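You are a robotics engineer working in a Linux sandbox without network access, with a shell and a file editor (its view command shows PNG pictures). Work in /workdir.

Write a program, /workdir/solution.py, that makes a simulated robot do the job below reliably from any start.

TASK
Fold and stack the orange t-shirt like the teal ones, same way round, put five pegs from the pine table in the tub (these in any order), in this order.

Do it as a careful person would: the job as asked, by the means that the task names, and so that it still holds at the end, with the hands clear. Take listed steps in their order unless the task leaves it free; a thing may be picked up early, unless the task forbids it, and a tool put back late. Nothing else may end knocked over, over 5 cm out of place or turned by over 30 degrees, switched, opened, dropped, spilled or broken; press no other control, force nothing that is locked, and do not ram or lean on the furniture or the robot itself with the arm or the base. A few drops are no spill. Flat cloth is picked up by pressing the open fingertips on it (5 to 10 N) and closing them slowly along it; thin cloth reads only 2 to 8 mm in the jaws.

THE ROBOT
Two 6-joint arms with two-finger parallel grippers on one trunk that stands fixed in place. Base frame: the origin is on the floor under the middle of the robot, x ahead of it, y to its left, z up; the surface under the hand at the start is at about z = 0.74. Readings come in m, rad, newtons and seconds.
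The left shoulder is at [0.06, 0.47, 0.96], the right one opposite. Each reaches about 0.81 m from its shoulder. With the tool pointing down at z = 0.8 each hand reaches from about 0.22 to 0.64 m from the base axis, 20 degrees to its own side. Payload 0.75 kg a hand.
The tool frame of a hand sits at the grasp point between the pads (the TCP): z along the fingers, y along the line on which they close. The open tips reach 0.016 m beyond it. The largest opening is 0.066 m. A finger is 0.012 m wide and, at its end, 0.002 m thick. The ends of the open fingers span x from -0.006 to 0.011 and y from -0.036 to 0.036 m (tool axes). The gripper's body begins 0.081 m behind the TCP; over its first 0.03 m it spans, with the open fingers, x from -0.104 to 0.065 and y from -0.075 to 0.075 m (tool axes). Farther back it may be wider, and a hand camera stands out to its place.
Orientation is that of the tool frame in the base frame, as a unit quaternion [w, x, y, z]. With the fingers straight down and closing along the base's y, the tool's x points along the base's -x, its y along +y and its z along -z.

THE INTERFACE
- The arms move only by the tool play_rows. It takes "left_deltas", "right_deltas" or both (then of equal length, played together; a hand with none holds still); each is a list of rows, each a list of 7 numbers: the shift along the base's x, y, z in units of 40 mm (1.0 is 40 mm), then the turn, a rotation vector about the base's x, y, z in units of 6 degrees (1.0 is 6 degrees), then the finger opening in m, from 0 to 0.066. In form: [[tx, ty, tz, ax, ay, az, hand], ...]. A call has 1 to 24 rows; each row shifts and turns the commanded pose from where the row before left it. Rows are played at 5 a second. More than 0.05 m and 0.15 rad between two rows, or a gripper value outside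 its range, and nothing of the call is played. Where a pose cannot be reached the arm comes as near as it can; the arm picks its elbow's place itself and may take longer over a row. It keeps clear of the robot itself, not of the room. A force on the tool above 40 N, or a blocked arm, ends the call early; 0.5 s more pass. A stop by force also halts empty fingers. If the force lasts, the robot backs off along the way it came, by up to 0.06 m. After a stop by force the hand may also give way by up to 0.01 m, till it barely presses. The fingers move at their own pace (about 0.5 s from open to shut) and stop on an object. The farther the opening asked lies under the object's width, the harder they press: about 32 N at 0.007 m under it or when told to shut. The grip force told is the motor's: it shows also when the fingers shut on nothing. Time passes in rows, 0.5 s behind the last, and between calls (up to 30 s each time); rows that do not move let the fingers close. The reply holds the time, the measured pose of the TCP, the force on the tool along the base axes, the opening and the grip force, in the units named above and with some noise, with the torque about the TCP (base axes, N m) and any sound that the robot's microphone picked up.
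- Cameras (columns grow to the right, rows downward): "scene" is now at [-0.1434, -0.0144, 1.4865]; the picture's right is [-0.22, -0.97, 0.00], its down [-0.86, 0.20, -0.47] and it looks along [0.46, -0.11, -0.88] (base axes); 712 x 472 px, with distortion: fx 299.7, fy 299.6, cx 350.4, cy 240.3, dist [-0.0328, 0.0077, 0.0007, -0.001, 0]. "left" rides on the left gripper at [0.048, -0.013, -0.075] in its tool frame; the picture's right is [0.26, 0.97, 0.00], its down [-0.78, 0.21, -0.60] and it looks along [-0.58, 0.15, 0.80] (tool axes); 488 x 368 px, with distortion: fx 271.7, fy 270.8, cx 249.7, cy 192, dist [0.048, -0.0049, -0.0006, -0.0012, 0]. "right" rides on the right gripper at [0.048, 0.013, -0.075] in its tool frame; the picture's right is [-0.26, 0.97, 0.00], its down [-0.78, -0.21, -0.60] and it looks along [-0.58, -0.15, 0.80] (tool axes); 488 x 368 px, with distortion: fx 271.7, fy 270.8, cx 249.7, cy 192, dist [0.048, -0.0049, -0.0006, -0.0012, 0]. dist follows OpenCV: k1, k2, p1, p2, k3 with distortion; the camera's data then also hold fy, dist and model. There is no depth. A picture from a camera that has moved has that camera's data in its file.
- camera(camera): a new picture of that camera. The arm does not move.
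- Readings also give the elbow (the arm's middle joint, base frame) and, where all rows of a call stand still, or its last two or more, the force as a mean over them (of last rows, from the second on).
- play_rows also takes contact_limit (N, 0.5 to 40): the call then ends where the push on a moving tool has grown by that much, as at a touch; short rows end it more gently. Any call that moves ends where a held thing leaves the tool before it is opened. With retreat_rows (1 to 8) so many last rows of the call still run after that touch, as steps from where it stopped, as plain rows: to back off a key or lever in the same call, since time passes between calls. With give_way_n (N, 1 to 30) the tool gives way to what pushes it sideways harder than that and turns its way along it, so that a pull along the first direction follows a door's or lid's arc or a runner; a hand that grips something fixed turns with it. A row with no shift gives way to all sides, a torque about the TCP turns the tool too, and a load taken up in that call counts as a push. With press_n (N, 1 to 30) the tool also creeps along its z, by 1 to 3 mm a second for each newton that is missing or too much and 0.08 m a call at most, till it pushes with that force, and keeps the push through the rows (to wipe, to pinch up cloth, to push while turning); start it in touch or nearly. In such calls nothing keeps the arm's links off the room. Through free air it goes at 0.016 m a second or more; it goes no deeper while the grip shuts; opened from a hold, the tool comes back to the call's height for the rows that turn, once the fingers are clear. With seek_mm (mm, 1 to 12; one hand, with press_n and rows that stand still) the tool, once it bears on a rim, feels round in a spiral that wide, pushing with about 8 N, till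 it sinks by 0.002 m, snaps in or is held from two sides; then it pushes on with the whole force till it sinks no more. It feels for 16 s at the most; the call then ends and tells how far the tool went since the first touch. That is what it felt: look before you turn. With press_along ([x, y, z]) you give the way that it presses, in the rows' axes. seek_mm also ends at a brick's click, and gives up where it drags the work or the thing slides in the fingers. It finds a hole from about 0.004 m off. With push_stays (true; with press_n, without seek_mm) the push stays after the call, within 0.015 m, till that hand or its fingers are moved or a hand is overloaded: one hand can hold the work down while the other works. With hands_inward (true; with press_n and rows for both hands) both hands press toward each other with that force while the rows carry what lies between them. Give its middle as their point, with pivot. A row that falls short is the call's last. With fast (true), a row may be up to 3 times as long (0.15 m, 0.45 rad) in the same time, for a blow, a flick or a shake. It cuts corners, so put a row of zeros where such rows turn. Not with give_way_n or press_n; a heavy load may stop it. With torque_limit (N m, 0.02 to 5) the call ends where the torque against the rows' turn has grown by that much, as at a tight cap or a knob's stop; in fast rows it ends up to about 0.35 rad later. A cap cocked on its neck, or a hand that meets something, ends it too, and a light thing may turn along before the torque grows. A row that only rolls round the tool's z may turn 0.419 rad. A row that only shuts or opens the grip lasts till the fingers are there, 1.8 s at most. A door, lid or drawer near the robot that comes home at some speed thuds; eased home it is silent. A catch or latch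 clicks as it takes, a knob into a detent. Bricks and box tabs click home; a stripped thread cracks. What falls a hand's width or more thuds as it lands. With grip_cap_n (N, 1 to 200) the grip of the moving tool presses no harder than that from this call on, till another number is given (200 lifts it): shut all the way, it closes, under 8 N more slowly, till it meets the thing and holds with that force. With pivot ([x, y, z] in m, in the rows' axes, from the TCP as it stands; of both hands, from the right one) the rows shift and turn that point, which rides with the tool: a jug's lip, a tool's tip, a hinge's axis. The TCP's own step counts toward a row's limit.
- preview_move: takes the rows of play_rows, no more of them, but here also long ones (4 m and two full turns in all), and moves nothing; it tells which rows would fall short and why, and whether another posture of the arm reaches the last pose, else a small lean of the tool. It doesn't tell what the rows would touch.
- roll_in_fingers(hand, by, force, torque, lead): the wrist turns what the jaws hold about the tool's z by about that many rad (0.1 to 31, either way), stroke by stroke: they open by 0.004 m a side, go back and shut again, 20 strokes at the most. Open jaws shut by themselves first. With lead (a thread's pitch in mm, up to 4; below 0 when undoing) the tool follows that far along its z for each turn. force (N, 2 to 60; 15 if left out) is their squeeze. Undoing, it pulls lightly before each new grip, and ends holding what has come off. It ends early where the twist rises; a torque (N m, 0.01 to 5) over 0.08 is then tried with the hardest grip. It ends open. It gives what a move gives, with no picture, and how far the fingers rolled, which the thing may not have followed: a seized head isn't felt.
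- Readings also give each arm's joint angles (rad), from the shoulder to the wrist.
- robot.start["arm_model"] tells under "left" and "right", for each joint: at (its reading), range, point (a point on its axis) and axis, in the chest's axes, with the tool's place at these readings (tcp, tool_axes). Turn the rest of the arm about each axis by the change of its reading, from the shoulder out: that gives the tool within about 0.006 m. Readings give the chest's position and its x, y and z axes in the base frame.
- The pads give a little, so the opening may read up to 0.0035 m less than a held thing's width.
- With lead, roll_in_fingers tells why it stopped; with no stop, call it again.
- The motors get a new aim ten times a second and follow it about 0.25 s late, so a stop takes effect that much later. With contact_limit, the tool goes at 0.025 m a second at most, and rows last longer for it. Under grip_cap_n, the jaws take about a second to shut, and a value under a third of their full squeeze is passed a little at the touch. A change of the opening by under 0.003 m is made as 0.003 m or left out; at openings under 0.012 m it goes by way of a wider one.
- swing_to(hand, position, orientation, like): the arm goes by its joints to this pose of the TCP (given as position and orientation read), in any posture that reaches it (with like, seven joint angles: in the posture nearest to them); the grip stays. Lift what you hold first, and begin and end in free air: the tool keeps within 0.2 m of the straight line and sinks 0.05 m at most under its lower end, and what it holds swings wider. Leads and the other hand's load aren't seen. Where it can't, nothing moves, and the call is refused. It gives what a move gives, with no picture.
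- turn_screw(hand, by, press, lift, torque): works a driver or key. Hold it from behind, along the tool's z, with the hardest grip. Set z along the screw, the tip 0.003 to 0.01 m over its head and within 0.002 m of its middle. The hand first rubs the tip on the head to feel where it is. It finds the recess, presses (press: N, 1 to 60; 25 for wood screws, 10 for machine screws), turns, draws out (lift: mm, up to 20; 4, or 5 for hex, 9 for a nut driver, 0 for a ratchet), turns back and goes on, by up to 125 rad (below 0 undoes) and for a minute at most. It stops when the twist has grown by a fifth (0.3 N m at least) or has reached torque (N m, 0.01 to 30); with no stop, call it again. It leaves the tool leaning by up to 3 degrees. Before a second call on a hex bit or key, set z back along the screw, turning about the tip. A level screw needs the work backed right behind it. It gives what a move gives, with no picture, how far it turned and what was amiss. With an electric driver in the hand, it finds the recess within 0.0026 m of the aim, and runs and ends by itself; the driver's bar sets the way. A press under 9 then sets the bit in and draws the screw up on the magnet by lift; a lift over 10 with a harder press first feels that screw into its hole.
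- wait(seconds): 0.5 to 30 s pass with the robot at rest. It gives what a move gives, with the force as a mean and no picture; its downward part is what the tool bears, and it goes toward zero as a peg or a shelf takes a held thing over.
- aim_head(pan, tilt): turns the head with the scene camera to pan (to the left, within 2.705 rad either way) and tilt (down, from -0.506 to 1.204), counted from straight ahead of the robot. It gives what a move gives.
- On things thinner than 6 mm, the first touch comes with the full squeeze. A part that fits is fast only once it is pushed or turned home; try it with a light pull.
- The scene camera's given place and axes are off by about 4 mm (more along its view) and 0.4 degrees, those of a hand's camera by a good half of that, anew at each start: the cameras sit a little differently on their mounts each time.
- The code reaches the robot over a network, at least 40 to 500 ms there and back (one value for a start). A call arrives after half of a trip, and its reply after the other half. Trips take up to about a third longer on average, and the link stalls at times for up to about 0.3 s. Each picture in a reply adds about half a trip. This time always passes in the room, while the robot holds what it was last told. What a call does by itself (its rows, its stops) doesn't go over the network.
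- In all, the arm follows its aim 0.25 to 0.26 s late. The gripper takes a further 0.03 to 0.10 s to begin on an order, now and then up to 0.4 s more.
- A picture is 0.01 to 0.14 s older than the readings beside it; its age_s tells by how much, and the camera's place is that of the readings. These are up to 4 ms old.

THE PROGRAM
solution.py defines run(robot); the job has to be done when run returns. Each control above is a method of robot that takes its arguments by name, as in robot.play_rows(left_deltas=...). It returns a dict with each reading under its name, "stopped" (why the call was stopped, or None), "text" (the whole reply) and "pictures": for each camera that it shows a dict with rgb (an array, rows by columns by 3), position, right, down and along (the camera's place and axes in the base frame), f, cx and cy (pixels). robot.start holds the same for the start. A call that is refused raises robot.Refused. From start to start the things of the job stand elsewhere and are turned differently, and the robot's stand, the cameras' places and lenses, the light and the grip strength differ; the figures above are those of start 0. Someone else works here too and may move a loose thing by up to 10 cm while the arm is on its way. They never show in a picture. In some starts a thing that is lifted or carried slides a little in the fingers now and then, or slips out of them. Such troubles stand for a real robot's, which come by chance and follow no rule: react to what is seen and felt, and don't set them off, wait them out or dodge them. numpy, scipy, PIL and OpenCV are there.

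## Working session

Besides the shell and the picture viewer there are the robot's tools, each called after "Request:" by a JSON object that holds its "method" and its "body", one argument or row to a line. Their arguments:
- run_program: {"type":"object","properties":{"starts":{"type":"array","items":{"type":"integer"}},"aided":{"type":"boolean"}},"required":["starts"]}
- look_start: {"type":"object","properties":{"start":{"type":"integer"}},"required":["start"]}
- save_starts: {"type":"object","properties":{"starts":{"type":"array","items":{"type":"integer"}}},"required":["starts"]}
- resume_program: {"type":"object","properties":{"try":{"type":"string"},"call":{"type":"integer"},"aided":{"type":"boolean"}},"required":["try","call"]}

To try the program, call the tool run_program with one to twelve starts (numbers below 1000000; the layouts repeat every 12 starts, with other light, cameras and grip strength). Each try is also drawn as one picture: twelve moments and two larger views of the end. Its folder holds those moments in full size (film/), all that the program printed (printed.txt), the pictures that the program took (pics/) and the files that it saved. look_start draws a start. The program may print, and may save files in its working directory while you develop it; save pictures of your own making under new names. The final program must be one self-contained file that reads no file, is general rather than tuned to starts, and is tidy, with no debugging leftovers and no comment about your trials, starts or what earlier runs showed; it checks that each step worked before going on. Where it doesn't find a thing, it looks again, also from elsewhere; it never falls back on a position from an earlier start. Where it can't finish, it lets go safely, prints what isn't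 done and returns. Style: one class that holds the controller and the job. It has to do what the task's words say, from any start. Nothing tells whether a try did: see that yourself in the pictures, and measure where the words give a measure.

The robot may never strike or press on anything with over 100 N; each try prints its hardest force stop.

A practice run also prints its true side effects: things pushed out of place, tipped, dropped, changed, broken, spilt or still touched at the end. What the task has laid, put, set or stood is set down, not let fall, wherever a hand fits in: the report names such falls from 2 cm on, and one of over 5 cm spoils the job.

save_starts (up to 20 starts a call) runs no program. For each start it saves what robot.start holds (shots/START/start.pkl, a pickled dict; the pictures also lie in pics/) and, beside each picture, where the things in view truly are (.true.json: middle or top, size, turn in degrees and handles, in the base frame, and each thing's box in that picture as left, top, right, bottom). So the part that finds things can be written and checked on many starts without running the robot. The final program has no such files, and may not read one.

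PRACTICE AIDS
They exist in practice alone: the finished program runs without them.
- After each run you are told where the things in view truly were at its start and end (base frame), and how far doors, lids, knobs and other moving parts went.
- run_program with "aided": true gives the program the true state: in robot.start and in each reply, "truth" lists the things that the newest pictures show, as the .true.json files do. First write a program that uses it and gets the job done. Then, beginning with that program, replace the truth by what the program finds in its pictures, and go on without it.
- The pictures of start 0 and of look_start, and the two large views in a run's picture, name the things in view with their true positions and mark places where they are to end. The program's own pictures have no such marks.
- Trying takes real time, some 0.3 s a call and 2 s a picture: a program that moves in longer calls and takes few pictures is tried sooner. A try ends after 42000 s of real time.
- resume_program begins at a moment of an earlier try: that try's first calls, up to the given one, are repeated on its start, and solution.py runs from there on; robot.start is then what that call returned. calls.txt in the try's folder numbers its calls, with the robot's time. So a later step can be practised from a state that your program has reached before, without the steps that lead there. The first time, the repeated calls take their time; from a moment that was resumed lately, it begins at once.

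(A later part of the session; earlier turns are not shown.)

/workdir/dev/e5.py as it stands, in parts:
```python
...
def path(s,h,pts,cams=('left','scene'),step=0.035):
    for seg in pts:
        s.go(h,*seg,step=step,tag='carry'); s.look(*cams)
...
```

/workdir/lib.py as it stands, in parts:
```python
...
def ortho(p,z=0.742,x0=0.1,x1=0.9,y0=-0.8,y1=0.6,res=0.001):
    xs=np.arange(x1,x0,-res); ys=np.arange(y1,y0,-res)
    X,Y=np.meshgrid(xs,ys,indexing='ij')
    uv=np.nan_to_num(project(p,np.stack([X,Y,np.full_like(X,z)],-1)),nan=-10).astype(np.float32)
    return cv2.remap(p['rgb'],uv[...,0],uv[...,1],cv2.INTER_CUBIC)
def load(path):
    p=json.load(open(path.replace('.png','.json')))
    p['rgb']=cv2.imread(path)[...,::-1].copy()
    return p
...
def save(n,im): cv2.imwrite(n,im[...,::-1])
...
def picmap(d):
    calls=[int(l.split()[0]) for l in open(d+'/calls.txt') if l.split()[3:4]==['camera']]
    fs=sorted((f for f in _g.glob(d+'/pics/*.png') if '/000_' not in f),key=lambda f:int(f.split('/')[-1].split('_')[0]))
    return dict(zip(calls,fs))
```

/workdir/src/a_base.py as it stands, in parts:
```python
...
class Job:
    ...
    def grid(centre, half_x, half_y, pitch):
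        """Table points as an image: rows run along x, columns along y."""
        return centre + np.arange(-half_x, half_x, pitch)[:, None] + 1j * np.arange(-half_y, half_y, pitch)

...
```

```bash
cd /workdir && cat src/c_pegs.py; cat src/d_*.py 2>/dev/null; cat src/z_dev.py; cat src/v14.py src/v15.py; cat mk.py
```

```text
    # ------------------------------------------------------------------ the pegs

    def find_pegs(self, view, centre=0.52 + 0.1j, half_x=0.36, half_y=0.75, pitch=0.002):
        """The frames of the pegs that the picture shows around a place, the nearest to it first."""
        points = self.grid(centre, half_x, half_y, pitch)
        mask = (self.mask(view, 'blue', points, PEG_HEIGHT * 0.6) > 0).astype(np.uint8)
        mask = cv2.morphologyEx(mask, cv2.MORPH_CLOSE, np.ones((int(0.006 / pitch),) * 2))
        count, labels = cv2.connectedComponents(mask)
        pegs = []
        for blob in (points[labels == k] for k in range(1, count)):
            if not 0.0004 < len(blob) * pitch ** 2 < 0.007:
                continue
            direction = np.sqrt(unit(((blob - blob.mean()) ** 2).sum()))
            own = local((blob.mean(), direction), blob)
            low, high = np.percentile(own.real, [1, 99])
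            if high - low > 0.4 * PEG_LENGTH:
                pegs.append((blob.mean() + direction * (low + high) / 2, direction))
        return sorted(pegs, key=lambda peg: abs(peg[0] - centre))

    def find_tub(self, view, centre=0.52 + 0.1j, half_x=0.36, half_y=0.75):
        points = self.grid(centre, half_x, half_y, 0.005)
        mask = self.mask(view, 'white', points, TUB_HEIGHT / 2)
        mask[self.mask(view, 'blue', points, TUB_HEIGHT / 2) > 0] = 0.5
        frame, cover = self.search(mask, points, 1.15 * TUB, np.radians(np.arange(0, 90, 10)), 6)
        frame, _, match = self.fit(view, 'white', frame, TUB, (0.0, TUB_HEIGHT))
        return frame, cover, match

    def take_peg(self, peg):
        """Picks up the peg at or near this frame with the left hand and lifts it. False if it didn't."""
        def over(height, opening):
            facing = peg[1] * np.sign(dot(peg[1], peg[0] - SHOULDER['left']))
            return xyz(peg[0], height), tool(facing, self.lean_for('left', peg[0], (-0.015, 0.06))), opening

        self.go('left', self.lifted('left', 0.12), over(0.12, OPEN), step=0.045)
        for _ in range(4):
            self.go('left', over(0.075, OPEN), over(0.05, OPEN))
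            seen = self.find_pegs(self.photo('left'), peg[0], 0.15, 0.15, 0.001)
            self.note(f'peg {len(seen)} {seen and np.round((seen[0][0] - peg[0]) * 1000)}')
            if not seen:
                return False
            moved, peg = abs(seen[0][0] - peg[0]), seen[0]
            if moved < 0.022:
                break
        tilt = abs(over(0, 0)[1].apply([0, 1, 0])[2])
        opening = 0.05 - 0.02 * tilt
        self.go('left', over(0.055, opening), over(0.028, opening))
        tip, rotation, _ = over(0.004 + tilt * opening / 2, opening)
        self.go('left', (tip + self.lag('left'), rotation, opening), step=0.015)
        self.go('left', self.shifted('left', up=-0.5 * tilt * opening / 2, opening=0), *[self.shifted('left', up=-0.5 * tilt * opening / 2, opening=0)] * 2)
        gripped = self.holds_peg()
        self.go('left', self.shifted('left', up=0.03, opening=0 if gripped else opening), step=0.03)
        self.go('left', self.lifted('left', 0.1))
        return gripped and self.holds_peg()

    def holds_peg(self):
        return self.command['left'][2] == 0 and 0.005 < self.opening('left') < 0.03

    def set_peg(self, point, facing, height, lean=0j):
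        """Lowers the peg from above a place till it touches or is nearly down, and lets go."""
        rotation = tool(facing, self.lean_for('left', point, (0.0, 0.09), lean))
        self.go('left', *[(xyz(point, h), rotation, 0) for h in (0.09, 0.055)])
        for h in (height + 0.015, height):
            push = self.state['left_contact_force'][2]
            self.go('left', (xyz(point, h) + self.lag('left'), rotation, 0), step=0.02)
            if self.state['left_contact_force'][2] > push + 3:
                break
        self.go('left', self.shifted('left', opening=self.opening('left') + 0.01))
        self.go('left', self.shifted('left', 0.008 * unit(point - SHOULDER['left']) - 0.04 * flat(rotation.apply([0, 0, 1])), 0.09), step=0.025)

    def pegs(self):
        stored = 0
        for _ in range(9):
            view = self.survey()
            tub, cover, match = self.find_tub(view)
            self.note(f'scene tub {tub[0]:.3f} {cover:.2f} {match:.2f}')
            if cover < 0.2 and match < 0.6 or tub[0].imag < -0.1:
                break
            loose = [peg for peg in self.find_pegs(view) if max(abs(local(tub, peg[0]).real), abs(local(tub, peg[0]).imag)) > 0.065]
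            if not loose:
                break
            if not self.take_peg(min(loose, key=lambda peg: abs(peg[0] - SHOULDER['left']))):
                continue
            outward = tub[1] * 1j ** round(np.angle((tub[0] - SHOULDER['left']) / tub[1]) / (np.pi / 2))
            facing = max(1j * outward, -1j * outward, key=lambda way: dot(way, tub[0] - SHOULDER['left']))
            self.go('left', self.aim('left', tub[0], 0.11, facing, 0, 0.25 * outward), step=0.045)
            near, _, match = self.fit(self.photo('left'), 'white', tub, TUB, (0.0, TUB_HEIGHT))
            self.note(f'tub {np.round((near[0] - tub[0]) * 1000)} {match:.2f}')
            if match > 0.3:
                tub = near
            slot, height = ((0.028, 0.012), (0.003, 0.012), (-0.016, 0.016), (0.022, 0.026), (-0.002, 0.026))[min(stored, 4)]
            self.set_peg(tub[0] + outward * slot, facing, height, 0.25 * outward * (slot > 0.01))
            stored += 1

    def run(self):
        self.shirt()
        self.pegs()


import time
LOG = open('log.txt', 'w')
def say(*a): print(*a, file=LOG, flush=True)
def cz(z, k=3): return f'({z.real:.{k}f},{z.imag:.{k}f})'
def cf(f): return f'{cz(f[0])}@{np.degrees(np.angle(f[1])):.1f}'
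class Budget(BaseException): pass
class Spy:
    def __init__(s, robot): s.robot, s.start, s.Refused, s.n, s.truth, s.t0 = robot, robot.start, robot.Refused, 0, {}, time.time()
    def __getattr__(s, name):
        def call(*a, **k):
            if name != 'preview_move': s.n += 1
            if s.n > 420 or time.time() - s.t0 > 4200: raise Budget()
            r = getattr(s.robot, name)(*a, **k)
            for t in r.get('truth') or []:
                s.truth[t['name'] + ('2' if t['name'].startswith('folded') and t['centre'][2] > 0.76 else '')] = t
            return r
        return call
class Dev(Job):
    V = {}
    def move(s, paths, step=0.04, **o):
        import sys
        ok = super().move(paths, step, **o); f = sys._getframe(1)
        while f.f_code.co_name in ('go', 'carry', '<lambda>'): f = f.f_back
        for h in paths:
            r = s.state; z = s.measured(h)[1].apply([0, 0, 1])
            say(f"{f.f_code.co_name:9.9s} #{s.robot.n} t={r['time_s']:.0f}/{time.time()-s.robot.t0:.0f} {h[0]} tip={np.round(s.measured(h)[0]-[0,0,TABLE],3).tolist()} lag={np.round(s.lag(h)*1e3).astype(int).tolist()} L={np.degrees(np.arccos(min(1, -z[2]))):.0f} F={np.round(r[h+'_contact_force']).astype(int).tolist()} o={r[h+'_opening']*1e3:.1f} g={r[h+'_gripper_force']:.0f} {r['stopped'] or ''}".replace(', ', ','))
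        for l in s.state['text'].split('\n'):
            if 'short' in l or 'sound' in l or 'heard' in l: say('   !!', l[:200])
        return ok
    def peek(s, hand, name, *a, **k):
        e = super().peek(hand, name, *a, **k); say('   PEEK', f'#{s.robot.n}', hand, name, None if e is None else cz(e * 1e3, 1)); return e
    def find(s, view, name, *a, **k):
        r = super().find(view, name, *a, **k); say('   FIND', f'#{s.robot.n}', view['camera'], name, cf(r[0]), 'mid', cz(place(r[0], MIDDLE)), np.round(r[1] * 1e3).tolist(), round(r[2], 2), round(r[3], 2)); return r
    def note(s, tag, frame=None, *more):
        if tag == 'carry':
            say('   SNAP carry', s.robot.n + 1); s.photo('left'); s.photo('scene'); return
        if tag == 'pressed':
            for h in frame if s.V.get('snap') else (): say('   SNAP pressed', s.robot.n + 1, h); s.photo(h)
            return
        if frame is None: say('   NOTE', f'#{s.robot.n}', tag); return
        if tag == 'top':
            say('   SNAP', tag, s.robot.n, cf(frame), 'found', cf(more[0]), round(more[1], 2))
            for c in ('left', 'right'): s.photo(c)
        t = s.robot.truth.get('orange t-shirt')
        uv = lambda p: cz(local(frame, complex(*p[:2])))[:-1] + f',{p[2]-TABLE:.3f})'
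        if t: say('   SHIRT', tag, 'own', *map(uv, t['own_corners']), 'neck', uv(t['neck']), f"top {t['top_z']-TABLE:.3f} mid", uv(t['centre']))
        if tag == 'top':
            if not t: return more[0] if more[1] > 0.25 else frame
            neck = complex(*t['neck'][:2]); e = local(more[0], neck) - 0.437; say('   ERR top', cz(e * 1e3, 0))
            if abs(e) < 0.02 and more[1] > 0.25: return more[0]
            d = unit(neck - place(frame, 0.16))
            return neck - d * 0.437, d
        if tag == 'end':
            if t: say('   CORNERS', *map(uv, t['corners']))
            for k, t in s.robot.truth.items():
                if k.startswith('folded'): say('   PILE', uv(t['centre']), round(t['yaw'] + 90 - np.degrees(np.angle(frame[1])), 1))
        if tag in ('strip', 'packet'):
            s.watch('right', place(frame, MIDDLE if tag == 'packet' else 0.21), 0.01, 0.46 if tag == 'strip' else 0.36, frame[1])
            say('   SNAP', tag, s.robot.n, cf(frame))
        if tag == 'strip': s.park('right')
        if tag == 'packet': s.go('left', s.aim('left', 0.40 + 0.12j, 0.2, -1j, OPEN, -0.6j))
def run(robot):
    n = START.get(tuple(robot.start['right_position']))
    job = Dev(Spy(robot)); job.V = variant(n); say(n, job.V); job.V = {**BASE, **job.V}
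    try: getattr(job, job.V.get('only', 'run'))()
    except Budget: say('BUDGET')
D = np.radians
T0, T1, T2, T3 = (0.0, 0.05, 0.035, 0), (0.61, 0.066, 0.045, 0), (0.3, 0.06, 0.042, 0), (0.12, 0.06, 0.045, 1)
BASE = {'w': 0.04, 'in': 0.003, **dict(at=0.5, anchor=1, line=0.1, du=0.016, hf=0.55, end=(0.018, 0.032), lean=0.61, ro=0.012, sweep=0.055, sdir=0.3,
        hw=0.05, hL=0.035, hu=0.012, hanchor=0, slack=0.0, collar=0.49, hx=0.2, ue=0.408, x0=0.245, comp=1, bias=0.003, cap={},
        tu=-0.005, tries=[T0, T1], el=0.61, flip='W', cL=0.035, cw=0.05, run=0.27, entry=0.12, bulge=0.6, uh=0.13)}
STARTS = [0, 1, 2, 3, 4, 5, 6, 7, 8, 9, 10, 11]
def variant(n):
    k = STARTS.index(n); V = {}
    if k % 2: V.update(cap=dict(grip_cap_n=30))
    if k % 4 >= 2: V.update(anchor=0, w=0.042, line=0.098, end=(0.016, 0.026))
    V.update({0: dict(flip='U'), 7: dict(flip='U', uh=0.17), 10: dict(flip='U', uh=0.11), 5: dict(flip='U', uh=0.15),
              1: dict(tries=[T0, T1]), 2: dict(tries=[T1, T0]), 3: dict(tries=[T2, T1]), 4: dict(tries=[T3, T1]),
              6: dict(tries=[T0, T1]), 8: dict(tries=[T1, T0]), 9: dict(tries=[T2, T1]), 11: dict(tries=[T3, T1])}[n])
    return V
BASE = {'w': 0.04, 'in': 0.003, **dict(at=0.5, anchor=1, line=0.098, du=0.016, H=(0.05, 0.05), bow=(0, 0), end=(0.02, 0.032), lean=0.61, ro=0.012, sweep=0.055, sdir=0.3,
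        cap={}, sl={}, only='shirt', stop='sides')}
def variant(n):
    k = [0, 1, 2, 3, 4, 5, 6, 7, 8, 9, 10, 11].index(n); V = {}
    H = [0.035, 0.05, 0.065]
    V.update(H=(H[k % 3], H[(k + 1) % 3]), bow=([0, -0.025][k // 3 % 2], [-0.025, 0][k // 3 % 2]))
    if k >= 6: V.update(w=0.032)
    return V
import sys,glob,pickle,os
c='dev/starts.pkl'
S=pickle.load(open(c,'rb')) if os.path.exists(c) else {}
for f in glob.glob('shots/*/start.pkl'):
    n=int(f.split('/')[1])
    if n not in S.values(): S[tuple(pickle.load(open(f,'rb'))['right_position'])]=n
pickle.dump(S,open(c,'wb'))
parts=sorted(glob.glob('src/[a-d]_*.py'))+['src/z_dev.py','src/'+sys.argv[1]]
open('solution.py','w').write(''.join(open(a).read() for a in parts)+f'\nSTART={S!r}\n')
compile(open('solution.py').read(),'s','exec')
```

```bash
cd /workdir && cat ev.py sn.py pv.py dry.py lib.py; ls runs | tail -30; ls runs/014_10 2>/dev/null
```

```text
import re,glob,pickle,os,sys
from lib import *
src=''.join(open(a).read() for a in sorted(glob.glob('/workdir/src/[a-d]_*.py'))); exec(src)
def job(d):
    j=Job.__new__(Job); j.wood={}
    for c in ('scene','left','right'): j.develop(c,pic(f'{d}/pics/000_{c}.png'))
    return j
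def pic(f):
    p=load(f); return {k:(np.array(v) if isinstance(v,list) else v) for k,v in p.items()}
def view(j,d,n):
    f=picmap(d)[int(n)]; return j.develop(f.split('_')[-1][:-4],pic(f))
F=r'\(([-\d.]+),([-\d.]+)\)@([-\d.]+)'
def fr(m): return (complex(float(m[0]),float(m[1])),np.exp(1j*np.radians(float(m[2]))))
def cz(z, k=3): return f'({z.real:.{k}f},{z.imag:.{k}f})'
def cf(f): return f'{cz(f[0])}@{np.degrees(np.angle(f[1])):.1f}'
def mm(a): return ' '.join('  --' if np.isnan(x) else f'{x*1e3:4.0f}' for x in np.atleast_1d(a))
# sn.py out prefix starts tags cols : rectified hand-camera views at SNAP strip/packet and the end (with the pile's outline)
import sys,glob,re,os
from lib import *
out,pre,starts,tags,cols=sys.argv[1:6]; cols=int(cols); res=float(os.environ.get('RES',0.0013)); ims=[]
sts=starts.split(',') if starts!='all' else sorted((d.split('start')[1] for d in glob.glob(f'runs/{pre}_start*')),key=int)
for st in sts:
    d=f'runs/{pre}_start{st}'; L=open(d+'/log.txt').read()
    for tag in tags.split(','):
        F=r'\(([-\d.]+),([-\d.]+)\)@([-\d.]+)'
        u0,u1,vv=(-0.04,0.49,0.15) if tag=='strip' else (0.17,0.5,0.15)
        m=re.findall(rf'SNAP {tag} (\d+) '+F,L); z=0.752
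        if tag=='end':
            a=re.findall(r'FIND #\d+ right teal '+F,L); b=re.findall(r'FIND #(\d+) right orange',L); z=0.795
            m=[(b[-1],*a[0])] if a and b else []
        if not m: ims.append(np.zeros((int((u1-u0)/res),int(2*vv/res),3),np.uint8)); continue
        n,x,y,a=m[-1]; a=np.radians(float(a)); p=load(picmap(d)[int(n)]); o=np.array([float(x),float(y)]); u=np.array([np.cos(a),np.sin(a)])
        im=ortho_frame(p,o,u,z,u0,u1,-vv,vv,res).astype(np.float32); im=np.clip(im*200/np.percentile(im[...,0],90),0,255).astype(np.uint8)
        if tag=='end':
            P=np.array([[0.223,.0945],[.433,.0945],[.452,.055],[.435,0],[.452,-.055],[.433,-.0945],[.223,-.0945]])
            cv2.polylines(im,[np.round(np.c_[(vv-P[:,1])/res,(u1-P[:,0])/res]).astype(np.int32)],True,(0,255,255),1)
        cv2.putText(im,st,(3,14),0,0.5,(0,0,255),2); ims.append(im)
H=max(i.shape[0] for i in ims); W=max(i.shape[1] for i in ims)
ims=[np.pad(i,((0,H+2-i.shape[0]),(0,W+2-i.shape[1]),(0,0))) for i in ims]
while len(ims)%cols: ims.append(np.zeros_like(ims[0]))
save(out,np.vstack([np.hstack(ims[i:i+cols]) for i in range(0,len(ims),cols)]))
# pv.py out cols run_start:call,call ... : pictures by call number (scene rectified unless RAW)
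import sys,os
from lib import *
out,cols=sys.argv[1],int(sys.argv[2]); ims=[]
x0,x1,y0,y1=[float(x) for x in os.environ.get('BOX','0.15,0.75,-0.5,0.2').split(',')]
res=float(os.environ.get('RES','0.002')); Z=float(os.environ.get('Z','0.745')); K=float(os.environ.get('K',0.7))
for a in sys.argv[3:]:
    d,_,sel=a.partition(':'); r,s=d.split('_'); m=picmap(f'runs/{r}_start{s}')
    for n in sel.split(','):
        f=m[int(n)]; p=load(f)
        if 'scene' in f and not os.environ.get('RAW'): im=grid(ortho(p,Z,x0,x1,y0,y1,res),x0,x1,y0,y1,res)
        else: im=cv2.resize(p['rgb'],None,fx=K,fy=K,interpolation=cv2.INTER_AREA)
        im=np.clip(im*(200/np.percentile(im[...,0],90)),0,255).astype(np.uint8)
        cv2.putText(im,f'{s}#{n}',(5,im.shape[0]-6),0,0.45,(0,255,0),1); ims.append(im)
H=max(i.shape[0] for i in ims); W=max(i.shape[1] for i in ims)
ims=[np.pad(i,((0,H+2-i.shape[0]),(0,W+2-i.shape[1]),(0,0))) for i in ims]
while len(ims)%cols: ims.append(np.zeros_like(ims[0]))
save(out,np.vstack([np.hstack(ims[i:i+cols]) for i in range(0,len(ims),cols)]))
# dry run against a fake robot: catches code errors and row-limit / reach problems
import sys,pickle,numpy as np,os
from scipy.spatial.transform import Rotation as Rot
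src=open('solution.py').read(); os.chdir('/tmp')
class Fake:
    class Refused(Exception): pass
    def __init__(s,n): s.start=pickle.load(open(f'/workdir/shots/{n}/start.pkl','rb')); s.r=dict(s.start); s.rows=0
    def play_rows(s,**k):
        s.r=dict(s.r)
        for h in ('left','right'):
            rows=k.get(h+'_deltas')
            if rows is None: continue
            assert 1<=len(rows)<=24; s.rows+=len(rows)
            p=np.array(s.r[h+'_position']); q=s.r[h+'_orientation']; R=Rot.from_quat([*q[1:],q[0]])
            for r in rows:
                d=np.array(r[:3])*0.04; a=np.array(r[3:6])*np.radians(6); assert np.linalg.norm(d)<=0.05 and np.linalg.norm(a)<=0.15 and 0<=r[6]<=0.066,r
                p=p+d; R=Rot.from_rotvec(a)*R
                w=p-R.apply([0,0,0.1997])-[0.06,0.47*(1 if h=='left' else -1),0.96]; n=np.linalg.norm(w)
                if n>0.6 or np.arccos(w[2]/n)-np.arccos((0.3059**2+n*n-0.2999**2)/(2*0.3059*n))>1.415: print('   reach',h,p.round(3),n.round(3),sys._getframe(4).f_code.co_name,sys._getframe(5).f_code.co_name)
            q=R.as_quat(); s.r.update({h+'_position':p.tolist(),h+'_orientation':[q[3],*q[:3]],h+'_opening':max(r[6],s.thick),h+'_contact_force':[0,0,14]})
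        return s.r
    thick=0.012
    def preview_move(s,**k): return dict(text='every row is in reach')
    def camera(s,camera): return s.start
    def __getattr__(s,n): return lambda **k: s.r
for n in map(int,sys.argv[1].split(',')):
    g={}; exec(src,g); f=Fake(n)
    g['Job'].peek=lambda *a,**k: 0.002+0j
    g['run'](f); print(n,'rows',f.rows)
import numpy as np, cv2, pickle, json
def project(p, P):
    P=np.asarray(P,float); d=P-np.asarray(p['position'])
    x=d@np.asarray(p['right']); y=d@np.asarray(p['down']); z=d@np.asarray(p['along'])
    z=np.where(z>1e-3,z,np.nan)
    x=x/z;y=y/z
    k1,k2,p1,p2,k3=p['dist']; r=x*x+y*y
    s=1+k1*r+k2*r*r+k3*r**3
    u=x*s+2*p1*x*y+p2*(r+2*x*x); v=y*s+p1*(r+2*y*y)+2*p2*x*y
    return np.stack([p['f']*u+p['cx'],p['fy']*v+p['cy']],-1)
def ortho(p,z=0.742,x0=0.1,x1=0.9,y0=-0.8,y1=0.6,res=0.001):
    xs=np.arange(x1,x0,-res); ys=np.arange(y1,y0,-res)
    X,Y=np.meshgrid(xs,ys,indexing='ij')
    uv=np.nan_to_num(project(p,np.stack([X,Y,np.full_like(X,z)],-1)),nan=-10).astype(np.float32)
    return cv2.remap(p['rgb'],uv[...,0],uv[...,1],cv2.INTER_CUBIC)
def load(path):
    p=json.load(open(path.replace('.png','.json')))
    p['rgb']=cv2.imread(path)[...,::-1].copy()
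    return p
def grid(im,x0=0.1,x1=0.9,y0=-0.8,y1=0.6,res=0.001,step=0.1):
    im=im.copy()
    for x in np.arange(np.ceil(x0/step)*step,x1,step):
        r=int(round((x1-x)/res)); cv2.line(im,(0,r),(12,r),(255,255,0),1); cv2.putText(im,f'{x:.2f}',(14,r+4),0,0.4,(255,255,0),1)
        for y in np.arange(np.ceil(y0/step)*step,y1,step):
            c=int(round((y1-y)/res)); cv2.drawMarker(im,(c,r),(255,255,255),cv2.MARKER_CROSS,5,1)
    for y in np.arange(np.ceil(y0/step)*step,y1,step):
        c=int(round((y1-y)/res)); cv2.putText(im,f'{y:.2f}',(c-15,12),0,0.4,(255,255,0),1)
    return im
def save(n,im): cv2.imwrite(n,im[...,::-1])
def ortho_frame(p,o,u,z=0.742,u0=-0.05,u1=0.5,v0=-0.3,v1=0.3,res=0.001):
    u=np.asarray(u,float); v=np.array([-u[1],u[0]])
    U,V=np.meshgrid(np.arange(u1,u0,-res),np.arange(v1,v0,-res),indexing='ij')
    P=np.stack([o[0]+U*u[0]+V*v[0],o[1]+U*u[1]+V*v[1],np.full_like(U,z)],-1)
    uv=np.nan_to_num(project(p,P),nan=-10).astype(np.float32)
    return cv2.remap(p['rgb'],uv[...,0],uv[...,1],cv2.INTER_CUBIC)
def truth(i,name):
    for c in ('scene','right','left'):
        for t in json.load(open(f'shots/{i}/pics/000_{c}.true.json'))['things']:
            if t['name']==name: return t
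import glob as _g
def picmap(d):
    calls=[int(l.split()[0]) for l in open(d+'/calls.txt') if l.split()[3:4]==['camera']]
    fs=sorted((f for f in _g.glob(d+'/pics/*.png') if '/000_' not in f),key=lambda f:int(f.split('/')[-1].split('_')[0]))
    return dict(zip(calls,fs))
013_start4
013_start5
013_start6
013_start7
013_start8
013_start9
014_start0
014_start1
014_start10
014_start11
014_start2
014_start3
014_start4
014_start5
014_start6
014_start7
014_start8
014_start9
015_start0
015_start1
015_start10
015_start11
015_start2
015_start3
015_start4
015_start5
015_start6
015_start7
015_start8
015_start9
```

```bash
cd /workdir && grep -v "^pinch\|^park\|^press" runs/014_start10/log.txt | cut -c1-170 | sed -n 1,90p
```

```text
10 {'anchor': 0, 'w': 0.042, 'line': 0.098, 'end': (0.016, 0.026), 'flip': 'U', 'uh': 0.11}
   FIND #3 scene orange (0.256,-0.200)@6.3 mid (0.591,-0.163) [0.0, 0.0] 0.94 0.97
   SHIRT start own (0.001,-0.165,0.002) (0.002,0.168,0.002) (0.350,0.251,0.003) (0.346,-0.254,0.003) neck (0.437,-0.001,0.002) top 0.008 mid (0.233,-0.001,0.002)
   PEEK #5 right orange (-2.6,-6.0)
   SNAP pressed 8 right
fold_side #10 t=22/289 r tip=[0.588,-0.185,0.024] lag=[3,3,-8] L=32 F=[4,4,4] o=3.1 g=27 
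fold_side #11 t=24/317 r tip=[0.587,-0.187,0.015] lag=[4,5,-5] L=32 F=[-10,-8,4] o=12.1 g=0 
fold_side #12 t=25/350 r tip=[0.595,-0.134,0.028] lag=[8,11,27] L=35 F=[-1,-2,-8] o=12.1 g=0 
   FIND #14 scene orange (0.254,-0.201)@6.0 mid (0.590,-0.166) [18.0, -21.0] 0.92 0.9
   SHIRT side own (0.010,-0.080,0.007) (0.006,0.168,0.002) (0.356,0.249,0.002) (0.363,0.025,0.014) neck (0.435,-0.006,0.002) top 0.027 mid (0.237,0.024,0.004)
slide     #15 t=33/361 r tip=[0.498,-0.189,0.051] lag=[1,3,-12] L=2 F=[4,2,4] o=65.8 g=0 
slide     #17 t=36/402 r tip=[0.488,-0.188,0.003] lag=[-5,2,-13] L=1 F=[18,9,7] o=66.0 g=0 
slide     #18 t=37/425 r tip=[0.474,-0.194,0.052] lag=[9,8,18] L=4 F=[-1,-2,-8] o=65.8 g=0 
   FIND #20 scene orange (0.244,-0.198)@4.6 mid (0.580,-0.171) [10.0, -4.0] 0.88 0.66
   SHIRT slid own (0.022,-0.084,0.006) (0.012,0.164,0.002) (0.358,0.248,0.002) (0.356,0.029,0.014) neck (0.432,-0.003,0.002) top 0.024 mid (0.240,0.024,0.004)
   PEEK #22 right orange (-0.7,1.0)
   SNAP pressed 24 right
fold_side #26 t=58/716 r tip=[0.573,-0.159,0.026] lag=[7,1,0] L=35 F=[-22,-7,4] o=3.5 g=9 
fold_side #27 t=59/738 r tip=[0.574,-0.159,0.026] lag=[6,2,0] L=35 F=[-22,-9,4] o=12.5 g=0 
fold_side #28 t=61/760 r tip=[0.59,-0.214,0.046] lag=[12,0,25] L=35 F=[-4,0,-8] o=12.5 g=0 
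   FIND #30 scene orange (0.247,-0.205)@7.3 mid (0.582,-0.162) [3.0, -10.0, -17.0] 0.82 0.91
   SHIRT side own (0.021,-0.066,0.006) (0.033,0.053,0.005) (0.372,0.024,0.035) (0.369,0.037,0.012) neck (0.442,0.010,0.002) top 0.035 mid (0.248,0.004,0.008)
slide     #31 t=68/767 r tip=[0.603,-0.164,0.047] lag=[1,4,-6] L=15 F=[6,2,6] o=20.2 g=0 
slide     #33 t=71/824 r tip=[0.606,-0.129,0.007] lag=[-2,6,-8] L=15 F=[-23,-17,9] o=20.1 g=0 
slide     #34 t=72/853 r tip=[0.592,-0.133,0.041] lag=[7,7,29] L=12 F=[9,4,-6] o=20.2 g=0 
slide     #35 t=75/862 r tip=[0.352,-0.194,0.05] lag=[0,3,-9] L=1 F=[3,2,5] o=20.2 g=0 
slide     #38 t=78/919 r tip=[0.345,-0.161,0.002] lag=[0,5,-7] L=1 F=[-8,-11,10] o=20.2 g=0 
slide     #39 t=79/940 r tip=[0.338,-0.165,0.055] lag=[7,8,15] L=3 F=[-1,-2,-8] o=20.2 g=0 
   FIND #41 scene orange (0.246,-0.175)@7.7 mid (0.581,-0.130) [3.0, -11.0, -15.0] 0.82 0.95
   SHIRT strip own (0.018,-0.066,0.006) (0.031,0.053,0.005) (0.365,0.020,0.033) (0.370,0.037,0.011) neck (0.443,0.012,0.002) top 0.033 mid (0.246,0.003,0.007)
watch     #42 t=86/946 r tip=[0.402,-0.194,0.359] lag=[0,5,1] L=21 F=[-18,-11,-13] o=65.9 g=0 
   SNAP strip 43 (0.246,-0.175)@7.7
   PEEK #46 left orange (-6.4,-4.5)
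   PEEK #47 right orange (-8.4,7.5)
   SNAP pressed 50 left
   SNAP pressed 51 right
fold_hem  #53 t=101/1069 l tip=[0.245,-0.095,0.103] lag=[2,-6,27] L=22 F=[0,0,-8] o=3.6 g=27 
fold_hem  #53 t=101/1069 r tip=[0.26,-0.246,0.126] lag=[6,4,4] L=25 F=[0,0,-11] o=4.4 g=27 
settle    #54 t=102/1094 l tip=[0.247,-0.102,0.128] lag=[1,-5,29] L=22 F=[1,0,-9] o=3.6 g=27 
settle    #54 t=102/1094 r tip=[0.266,-0.241,0.134] lag=[5,4,0] L=25 F=[-6,-3,-5] o=4.4 g=27 
fold_hem  #55 t=103/1140 l tip=[0.192,-0.113,0.233] lag=[-1,-1,24] L=21 F=[0,4,-8] o=3.6 g=27 
fold_hem  #55 t=103/1140 r tip=[0.212,-0.246,0.224] lag=[2,1,4] L=25 F=[2,1,-10] o=4.4 g=27 
   SNAP top 56 (0.056,-0.201)@7.7 found (0.025,-0.162)@3.3 0.31
   SHIRT top own (0.145,-0.061,0.223) (0.144,0.054,0.234) (0.347,0.035,0.033) (0.354,0.051,0.011) neck (0.426,0.022,0.002) top 0.252 mid (0.263,0.018,0.072)
   ERR top (14,14)
fold_hem  #59 t=107/1250 l tip=[0.383,-0.064,0.067] lag=[7,-5,3] L=21 F=[-12,17,3] o=3.6 g=27 
fold_hem  #59 t=107/1250 r tip=[0.413,-0.209,0.072] lag=[7,2,-2] L=23 F=[-12,-4,3] o=4.4 g=27 
   PEEK #60 left orange None
   PEEK #61 right orange None
fold_hem  #62 t=109/1315 l tip=[0.433,-0.062,0.029] lag=[6,-3,4] L=21 F=[-19,23,3] o=3.6 g=27 
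fold_hem  #62 t=109/1315 r tip=[0.464,-0.196,0.03] lag=[6,1,-2] L=23 F=[-14,-5,3] o=4.4 g=27 
let_go    #63 t=110/1345 l tip=[0.433,-0.063,0.03] lag=[5,-2,3] L=21 F=[-18,24,4] o=24.6 g=0 
let_go    #63 t=110/1345 r tip=[0.465,-0.196,0.03] lag=[4,0,-2] L=23 F=[-15,-6,3] o=25.4 g=0 
let_go    #64 t=111/1382 l tip=[0.43,-0.039,0.061] lag=[4,-4,27] L=19 F=[16,-23,-5] o=24.6 g=0 
let_go    #64 t=111/1382 r tip=[0.465,-0.218,0.066] lag=[9,1,17] L=23 F=[2,1,-8] o=25.4 g=0 
   FIND #66 scene orange (0.056,-0.170)@5.8 mid (0.392,-0.136) [3.0, -9.0] 0.85 0.79
   FIND #66 scene teal (0.034,-0.580)@2.3 mid (0.371,-0.567) [-5.0, -5.0] 0.93 0.87
   SHIRT packet own (0.460,-0.041,0.018) (0.429,0.059,0.018) (0.361,0.017,0.021) (0.357,0.032,0.007) neck (0.430,0.005,0.002) top 0.037 mid (0.331,0.003,0.012)
watch     #67 t=118/1414 r tip=[0.385,-0.147,0.266] lag=[1,4,0] L=26 F=[-18,-14,-8] o=65.5 g=0 
   SNAP packet 68 (0.056,-0.170)@5.8
note      #69 t=121/1417 l tip=[0.396,0.124,0.199] lag=[4,-4,1] L=34 F=[-12,7,-1] o=66.0 g=0 
watch     #70 t=124/1420 r tip=[0.373,-0.566,0.321] lag=[0,-2,-2] L=28 F=[-15,5,-9] o=65.5 g=0 
   FIND #71 right teal (0.029,-0.599)@5.6 mid (0.365,-0.566) [-6.0, -5.0] 0.84 0.69
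   PEEK #73 right orange (-2.6,-0.3)
   SNAP pressed 75 right
u_turn    #77 t=139/1716 r tip=[0.291,-0.15,0.012] lag=[4,6,8] L=2 F=[7,10,-8] o=3.4 g=27 
u_turn    #78 t=142/1788 r tip=[0.559,-0.119,0.106] lag=[5,2,6] L=8 F=[-24,-16,-1] o=3.4 g=27 
   SNAP carry 79
u_turn    #81 t=144/1851 r tip=[0.692,-0.167,0.109] lag=[6,1,6] L=33 F=[-26,-13,1] o=3.3 g=27 
   SNAP carry 82
u_turn    #84 t=147/1938 r tip=[0.728,-0.307,0.097] lag=[4,-1,20] L=29 F=[16,5,-2] o=3.2 g=27 
   SNAP carry 85
u_turn    #87 t=152/2050 r tip=[0.36,-0.564,0.101] lag=[1,-3,1] L=14 F=[12,-4,-4] o=3.2 g=27 
   SNAP carry 88
u_turn    #90 t=154/2093 r tip=[0.272,-0.569,0.069] lag=[0,-2,-1] L=20 F=[10,-6,-4] o=3.3 g=27 
   SNAP carry 91
let_go    #93 t=156/2128 r tip=[0.27,-0.57,0.069] lag=[1,-1,-1] L=20 F=[8,-4,-4] o=35.3 g=0 
let_go    #94 t=157/2142 r tip=[0.247,-0.57,0.122] lag=[4,-4,2] L=20 F=[2,0,-10] o=35.3 g=0 
   FIND #96 scene orange (0.030,-0.636)@10.6 mid (0.362,-0.574) [1.0, -10.0] 0.71 0.42
watch     #97 t=162/2146 r tip=[0.371,-0.564,0.319] lag=[2,-3,-1] L=28 F=[-14,5,-7] o=66.0 g=0 
   FIND #98 right orange (0.021,-0.628)@10.3 mid (0.353,-0.567) [1.0, -4.0] 0.74 0.76
   SHIRT end own (0.433,0.076,0.045) (0.427,-0.055,0.048) (0.359,-0.008,0.046) (0.360,-0.025,0.058) neck (0.425,0.005,0.047) top 0.081 mid (0.323,-0.002,0.055)
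   CORNERS (0.233,-0.095,0.071) (0.434,-0.092,0.052) (0.420,0.102,0.055) (0.231,0.086,0.061)
   PILE (0.342,0.003,0.031) 0.7
   PILE (0.342,0.008,0.010) -1.3
   NOTE #100 scene tub 0.747+0.329j 0.60 1.00
take_peg  #101 t=167/2150 l tip=[0.242,0.303,0.13] lag=[-2,-1,-10] L=1 F=[1,0,7] o=66.0 g=0 
take_peg  #102 t=168/2151 l tip=[0.239,0.3,0.057] lag=[0,2,-7] L=1 F=[3,-1,7] o=66.0 g=0 
   NOTE #103 peg 1 (-1-2j)
take_peg  #104 t=170/2153 l tip=[0.239,0.3,0.036] lag=[-1,0,-8] L=1 F=[3,-1,7] o=50.0 g=0 
```

```bash
cd /workdir && RES=0.0017 python3 sn.py /tmp/a.png 015 all strip 12 && RES=0.0013 python3 sn.py /tmp/b.png 014 0,10,5,7 packet,end 8
```

```text
(no output)
```

View /tmp/a.png

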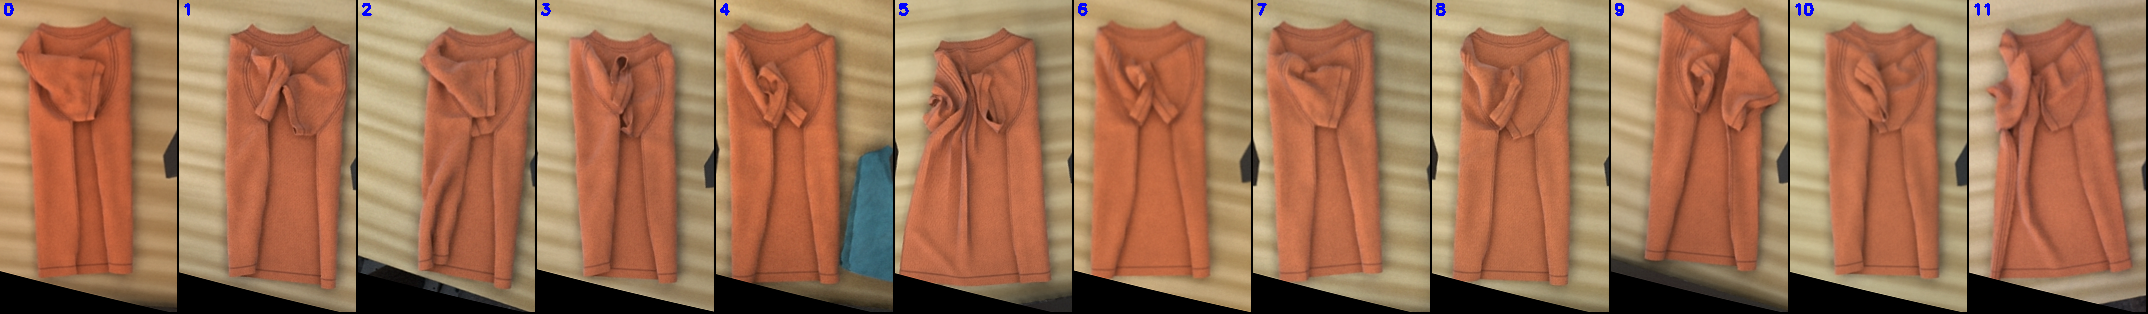

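View /tmp/b.png

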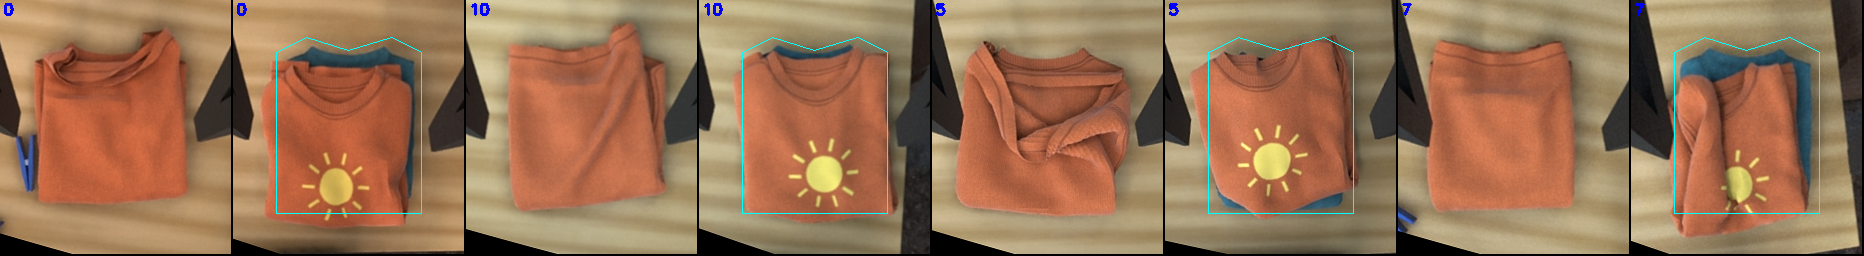

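```bash
cd /workdir && ls runs/014_start10; grep -h -o "g=[0-9]* .\+" runs/01[0-5]*/log.txt | cut -d' ' -f2- | sed 's/[0-9.]\+/N/g' | sort | uniq -c | sort -rn | head -12; echo; grep -l -i "left the\|slip" runs/*/log.txt runs/*/printed.txt runs/*/calls.txt 2>/dev/null | head -30; echo; grep -h "SHIRT packet\|SHIRT strip" runs/014*/log.txt | sed 's/own.*neck//' 
```

```text
calls.txt
film
film.png
log.txt
pics
printed.txt
solution.py
     19 stopped in row N (left hand): the force on the tool passed its limit at N N (the readings are from after the stop); the commanded pose is now the measured one
     19 stopped in row N (left hand): the force on the tool changed by as much as was asked; the commanded pose now lies on the row's line,as far along as the tool got
      5 stopped in row N (right hand): the force on the tool passed its limit at N N (the readings are from after the stop); the commanded pose is now the measured one
      2 stopped in row N (right hand): the held thing left the tool; the commanded pose is now the measured one

runs/009_start0/log.txt
runs/009_start12/log.txt
runs/009_start24/log.txt
runs/010_start31/log.txt
runs/013_start1/log.txt

   SHIRT strip  (0.445,-0.005,0.002) top 0.028 mid (0.248,-0.005,0.008)
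   SHIRT packet  (0.431,-0.010,0.002) top 0.052 mid (0.335,-0.008,0.012)
   SHIRT strip  (0.431,0.015,0.002) top 0.040 mid (0.235,0.010,0.007)
   SHIRT packet  (0.416,0.008,0.002) top 0.039 mid (0.319,0.010,0.012)
   SHIRT strip  (0.443,0.012,0.002) top 0.033 mid (0.246,0.003,0.007)
   SHIRT packet  (0.430,0.005,0.002) top 0.037 mid (0.331,0.003,0.012)
   SHIRT strip  (0.444,-0.002,0.002) top 0.038 mid (0.248,0.002,0.008)
   SHIRT packet  (0.426,-0.008,0.002) top 0.036 mid (0.327,-0.000,0.012)
   SHIRT strip  (0.453,0.013,0.002) top 0.042 mid (0.257,0.003,0.008)
   SHIRT packet  (0.426,0.006,0.002) top 0.040 mid (0.328,0.001,0.013)
   SHIRT strip  (0.445,0.012,0.002) top 0.042 mid (0.247,0.001,0.008)
   SHIRT packet  (0.428,0.003,0.002) top 0.040 mid (0.330,0.001,0.013)
   SHIRT strip  (0.426,0.035,0.002) top 0.036 mid (0.242,-0.000,0.009)
   SHIRT packet  (0.435,0.019,0.002) top 0.048 mid (0.327,0.031,0.011)
   SHIRT strip  (0.434,0.007,0.002) top 0.038 mid (0.237,0.002,0.007)
   SHIRT packet  (0.430,0.008,0.002) top 0.064 mid (0.324,0.003,0.014)
   SHIRT strip  (0.443,0.010,0.002) top 0.041 mid (0.253,-0.007,0.009)
   SHIRT packet  (0.434,-0.010,0.002) top 0.045 mid (0.328,0.001,0.012)
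   SHIRT strip  (0.454,0.004,0.002) top 0.042 mid (0.256,-0.000,0.008)
   SHIRT packet  (0.438,-0.001,0.002) top 0.037 mid (0.337,-0.001,0.012)
   SHIRT strip  (0.430,0.012,0.002) top 0.036 mid (0.233,0.008,0.008)
   SHIRT packet  (0.421,0.005,0.002) top 0.058 mid (0.325,0.009,0.014)
   SHIRT strip  (0.457,-0.021,0.002) top 0.038 mid (0.258,-0.010,0.006)
```

```bash
cd /workdir && cat > /tmp/t.py <<'E'
import sys; sys.path.insert(0,'/workdir')
from ev import *
for n in range(12):
    T=json.load(open(f'shots/{n}/pics/000_scene.true.json'))['things']
    seen={t['name']:t for c in ('scene','left','right') for t in json.load(open(f'shots/{n}/pics/000_{c}.true.json'))['things']}
    print(n,' '.join(f"{k[:5]}{tuple(round(x,2) for x in t.get('centre',t.get('top',[0,0]))[:2])}".replace(', ',',') for k,t in seen.items() if 'shirt' not in k and 'table' not in k))
E
python3 /tmp/t.py
```

```text
0 peg(0.47,0.12) peg t(0.74,0.26)
1 peg(0.37,0.06) peg t(0.7,0.21)
2 peg(0.5,0.17) peg t(0.6,0.31) tub(0.6,0.31)
3 peg(0.53,0.21) peg t(0.69,0.41) tub(0.69,0.41)
4 peg(0.63,0.4) peg t(0.7,0.25)
5 peg(0.26,0.24) peg t(0.57,0.38) tub(0.57,0.38)
6 peg(0.46,0.15) peg t(0.75,0.38) tub(0.75,0.38)
7 peg(0.57,0.12) peg t(0.73,0.3) tub(0.73,0.3)
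8 peg(0.35,0.01) peg t(0.69,0.3)
9 peg(0.63,0.25) peg t(0.48,0.38) tub(0.48,0.38)
10 peg(0.61,0.15) peg t(0.74,0.33) tub(0.74,0.33)
11 peg(0.3,0.04) peg t(0.72,0.29) tub(0.72,0.29)
```

```bash
cd /workdir && grep -i -B3 -A2 "left the\|slip" runs/009_start0/log.txt runs/009_start12/log.txt runs/010_start31/log.txt runs/013_start1/log.txt -h | cut -c1-200; cat > /tmp/t.py <<'E'
import sys; sys.path.insert(0,'/workdir')
from ev import *
ims=[]
for n in range(12):
    d=f'runs/015_start{n}'; m=picmap(d); p=load(m[min(m)])
    im=grid(ortho(p,0.745,0.15,0.92,-0.85,0.62,0.003),0.15,0.92,-0.85,0.62,0.003,0.2); im=np.clip(im*(200/np.percentile(im[...,0],90)),0,255).astype(np.uint8)
    cv2.putText(im,str(n),(440,40),0,0.7,(0,255,0),2); ims.append(im)
save('/tmp/a.png',np.vstack([np.hstack(ims[i:i+4]) for i in range(0,12,4)]))
E
python3 /tmp/t.py
```

```text
down     t=35.7 rt=300 r tip=[0.211, -0.2713, 0.7437] err=[1.0, -1.0, 15.0] rot=[0.9, -0.7, -0.3] F=[0.5, -4.1, 22.8] o=0.0296 g=0.1 q=[0.75, 0.365, 0.0, 2.321, 0.305, 0.712, 0.408] 
more     t=36.5 rt=315 r tip=[0.211, -0.2713, 0.7437] err=[1.0, -1.0, 12.0] rot=[0.9, -0.7, -0.3] F=[0.0, -3.8, 18.5] o=0.0296 g=0.2 q=[0.75, 0.365, 0.0, 2.321, 0.305, 0.712, 0.408] 
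close    t=42.1 rt=395 r tip=[0.2107, -0.2705, 0.7436] err=[0.0, -1.0, 12.0] rot=[1.0, -0.6, -0.5] F=[-0.9, -1.4, 13.4] o=0.0025 g=4.9 q=[0.75, 0.367, 0.0, 2.321, 0.311, 0.712, 0.408] 
roll     t=44.5 rt=436 r tip=[0.3363, -0.2595, 0.7903] err=[-279.0, -22.0, 25.0] rot=[-1.4, 14.5, 0.2] F=[2.5, 2.0, -0.5] o=0.0 g=24.8 q=[0.585, 0.394, 0.0, 1.963, 0.131, 0.956, 0.414] stopped in row 
open     t=45.9 rt=438 r tip=[0.3368, -0.2606, 0.7906] err=[0.0, -1.0, 0.0] rot=[-0.3, -0.1, -0.1] F=[2.7, 1.8, -0.1] o=0.0199 g=0.1 q=[0.585, 0.394, 0.0, 1.963, 0.126, 0.956, 0.417] 
away     t=47.1 rt=439 r tip=[0.3068, -0.2631, 0.8454] err=[0.0, -1.0, -5.0] rot=[-0.7, 0.9, -0.3] F=[11.2, 9.4, -4.3] o=0.0199 g=0.1 q=[0.698, 0.117, 0.0, 2.14, 0.0, 0.906, 0.616] 
--
above    t=40.4 rt=296 r tip=[0.2052, -0.2688, 0.7814] err=[-1.0, -3.0, 9.0] rot=[0.4, -0.7, -0.1] F=[-1.8, -2.9, 5.1] o=0.0301 g=0.0 q=[0.763, 0.251, 0.0, 2.306, 0.279, 0.862, 0.469] 
down     t=42.0 rt=302 r tip=[0.2042, -0.2679, 0.7421] err=[-3.0, -4.0, 12.0] rot=[0.4, -0.5, 0.1] F=[-5.8, -9.9, 21.2] o=0.0291 g=0.1 q=[0.764, 0.386, 0.0, 2.306, 0.323, 0.74, 0.41] 
close    t=47.9 rt=367 r tip=[0.2046, -0.2603, 0.7418] err=[-2.0, 4.0, 12.0] rot=[1.3, -0.7, -0.3] F=[-6.5, 2.6, 14.6] o=0.004 g=4.5 q=[0.777, 0.389, 0.0, 2.297, 0.342, 0.731, 0.407] 
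roll     t=50.0 rt=380 r tip=[0.2397, -0.266, 0.7762] err=[-371.0, -33.0, 11.0] rot=[-3.4, 21.0, 0.2] F=[-2.3, -3.9, -1.6] o=0.0 g=17.8 q=[0.709, 0.319, 0.0, 2.204, 0.227, 0.894, 0.459] stopped in row
open     t=51.3 rt=381 r tip=[0.2397, -0.2659, 0.7762] err=[-0.0, 0.0, 0.0] rot=[-0.0, -0.0, -0.1] F=[-2.7, -3.4, -1.8] o=0.0201 g=0.0 q=[0.709, 0.319, 0.0, 2.204, 0.227, 0.894, 0.461] 
away     t=52.9 rt=383 r tip=[0.2119, -0.269, 0.8468] err=[2.0, -1.0, -3.0] rot=[-0.5, 0.9, -0.2] F=[9.2, 9.1, -2.1] o=0.0201 g=0.1 q=[0.918, -0.087, 0.0, 2.396, 0.009, 0.85, 0.833] 
--
close    t=68.3 rt=773 r tip=[0.2595, -0.2787, 0.7432] err=[2.0, 3.0, 10.0] rot=[0.9, -1.2, 0.1] F=[-2.7, -2.2, 14.9] o=0.0044 g=5.7 q=[0.766, 0.291, 0.0, 2.41, -0.005, 0.414, 1.051] 
   TEXT time_s: 68.3 | left_position: [0.4984, 0.1117, 0.9126] | left_orientation: [0.22, 0.702, 0.622, -0.267] | left_contact_force: [-18.7, 8.2, -0.4] | left_mean force: [-18.58, 8.38, -0.53] | left
close2   t=69.7 rt=806 r tip=[0.2583, -0.2797, 0.7433] err=[1.0, 2.0, 6.0] rot=[0.6, -0.9, -0.1] F=[2.9, 1.9, 1.4] o=0.0036 g=3.0 q=[0.766, 0.291, 0.0, 2.41, -0.007, 0.422, 1.052] 
roll     t=71.6 rt=832 r tip=[0.2797, -0.2942, 0.807] err=[-369.0, 99.0, 39.0] rot=[-0.9, 3.0, 0.0] F=[0.0, 0.3, -0.8] o=0.0 g=20.8 q=[0.675, 0.108, 0.0, 2.332, 0.002, 0.719, 0.951] stopped in row 4 (
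open     t=72.7 rt=834 r tip=[0.2797, -0.2942, 0.807] err=[0.0, 0.0, 0.0] rot=[0.0, 0.0, 0.0] F=[-1.2, 0.1, 0.8] o=0.03 g=0.0 q=[0.675, 0.108, 0.0, 2.332, 0.002, 0.719, 0.951] 
away     t=73.6 rt=835 r tip=[0.276, -0.2972, 0.8239] err=[-4.0, -3.0, -8.0] rot=[-1.0, 1.1, 0.0] F=[0.0, -0.5, -10.6] o=0.03 g=0.0 q=[0.675, 0.061, 0.0, 2.314, 0.002, 0.808, 0.951] 
--
press     #74 t=122 r tip=[0.252,-0.43,-0.001] lag=[0,-1,-3] L=15 F=[-1,0,22] o=34.6 g=0 
pinch     #75 t=127 l tip=[0.253,-0.121,0.003] lag=[-6,1,-14] L=16 F=[-4,14,12] o=2.3 g=23 
pinch     #75 t=127 r tip=[0.254,-0.43,-0.0] lag=[-2,0,-3] L=15 F=[-3,2,18] o=3.4 g=3 
fold_hem  #76 t=129 l tip=[0.25,-0.114,0.011] lag=[0,0,0] L=15 F=[-8,21,5] o=2.3 g=23 stopped in row 3 (right hand): the held thing left the tool; the commanded pose is now the measured one
fold_hem  #76 t=129 r tip=[0.249,-0.43,0.019] lag=[0,0,0] L=15 F=[0,1,7] o=0.0 g=18 stopped in row 3 (right hand): the held thing left the tool; the commanded pose is now the measured one
settle    #77 t=130 l tip=[0.25,-0.114,0.011] lag=[0,0,0] L=15 F=[-8,20,5] o=2.3 g=23 
settle    #77 t=130 r tip=[0.249,-0.431,0.018] lag=[0,0,0] L=15 F=[0,2,7] o=0.0 g=19 
```

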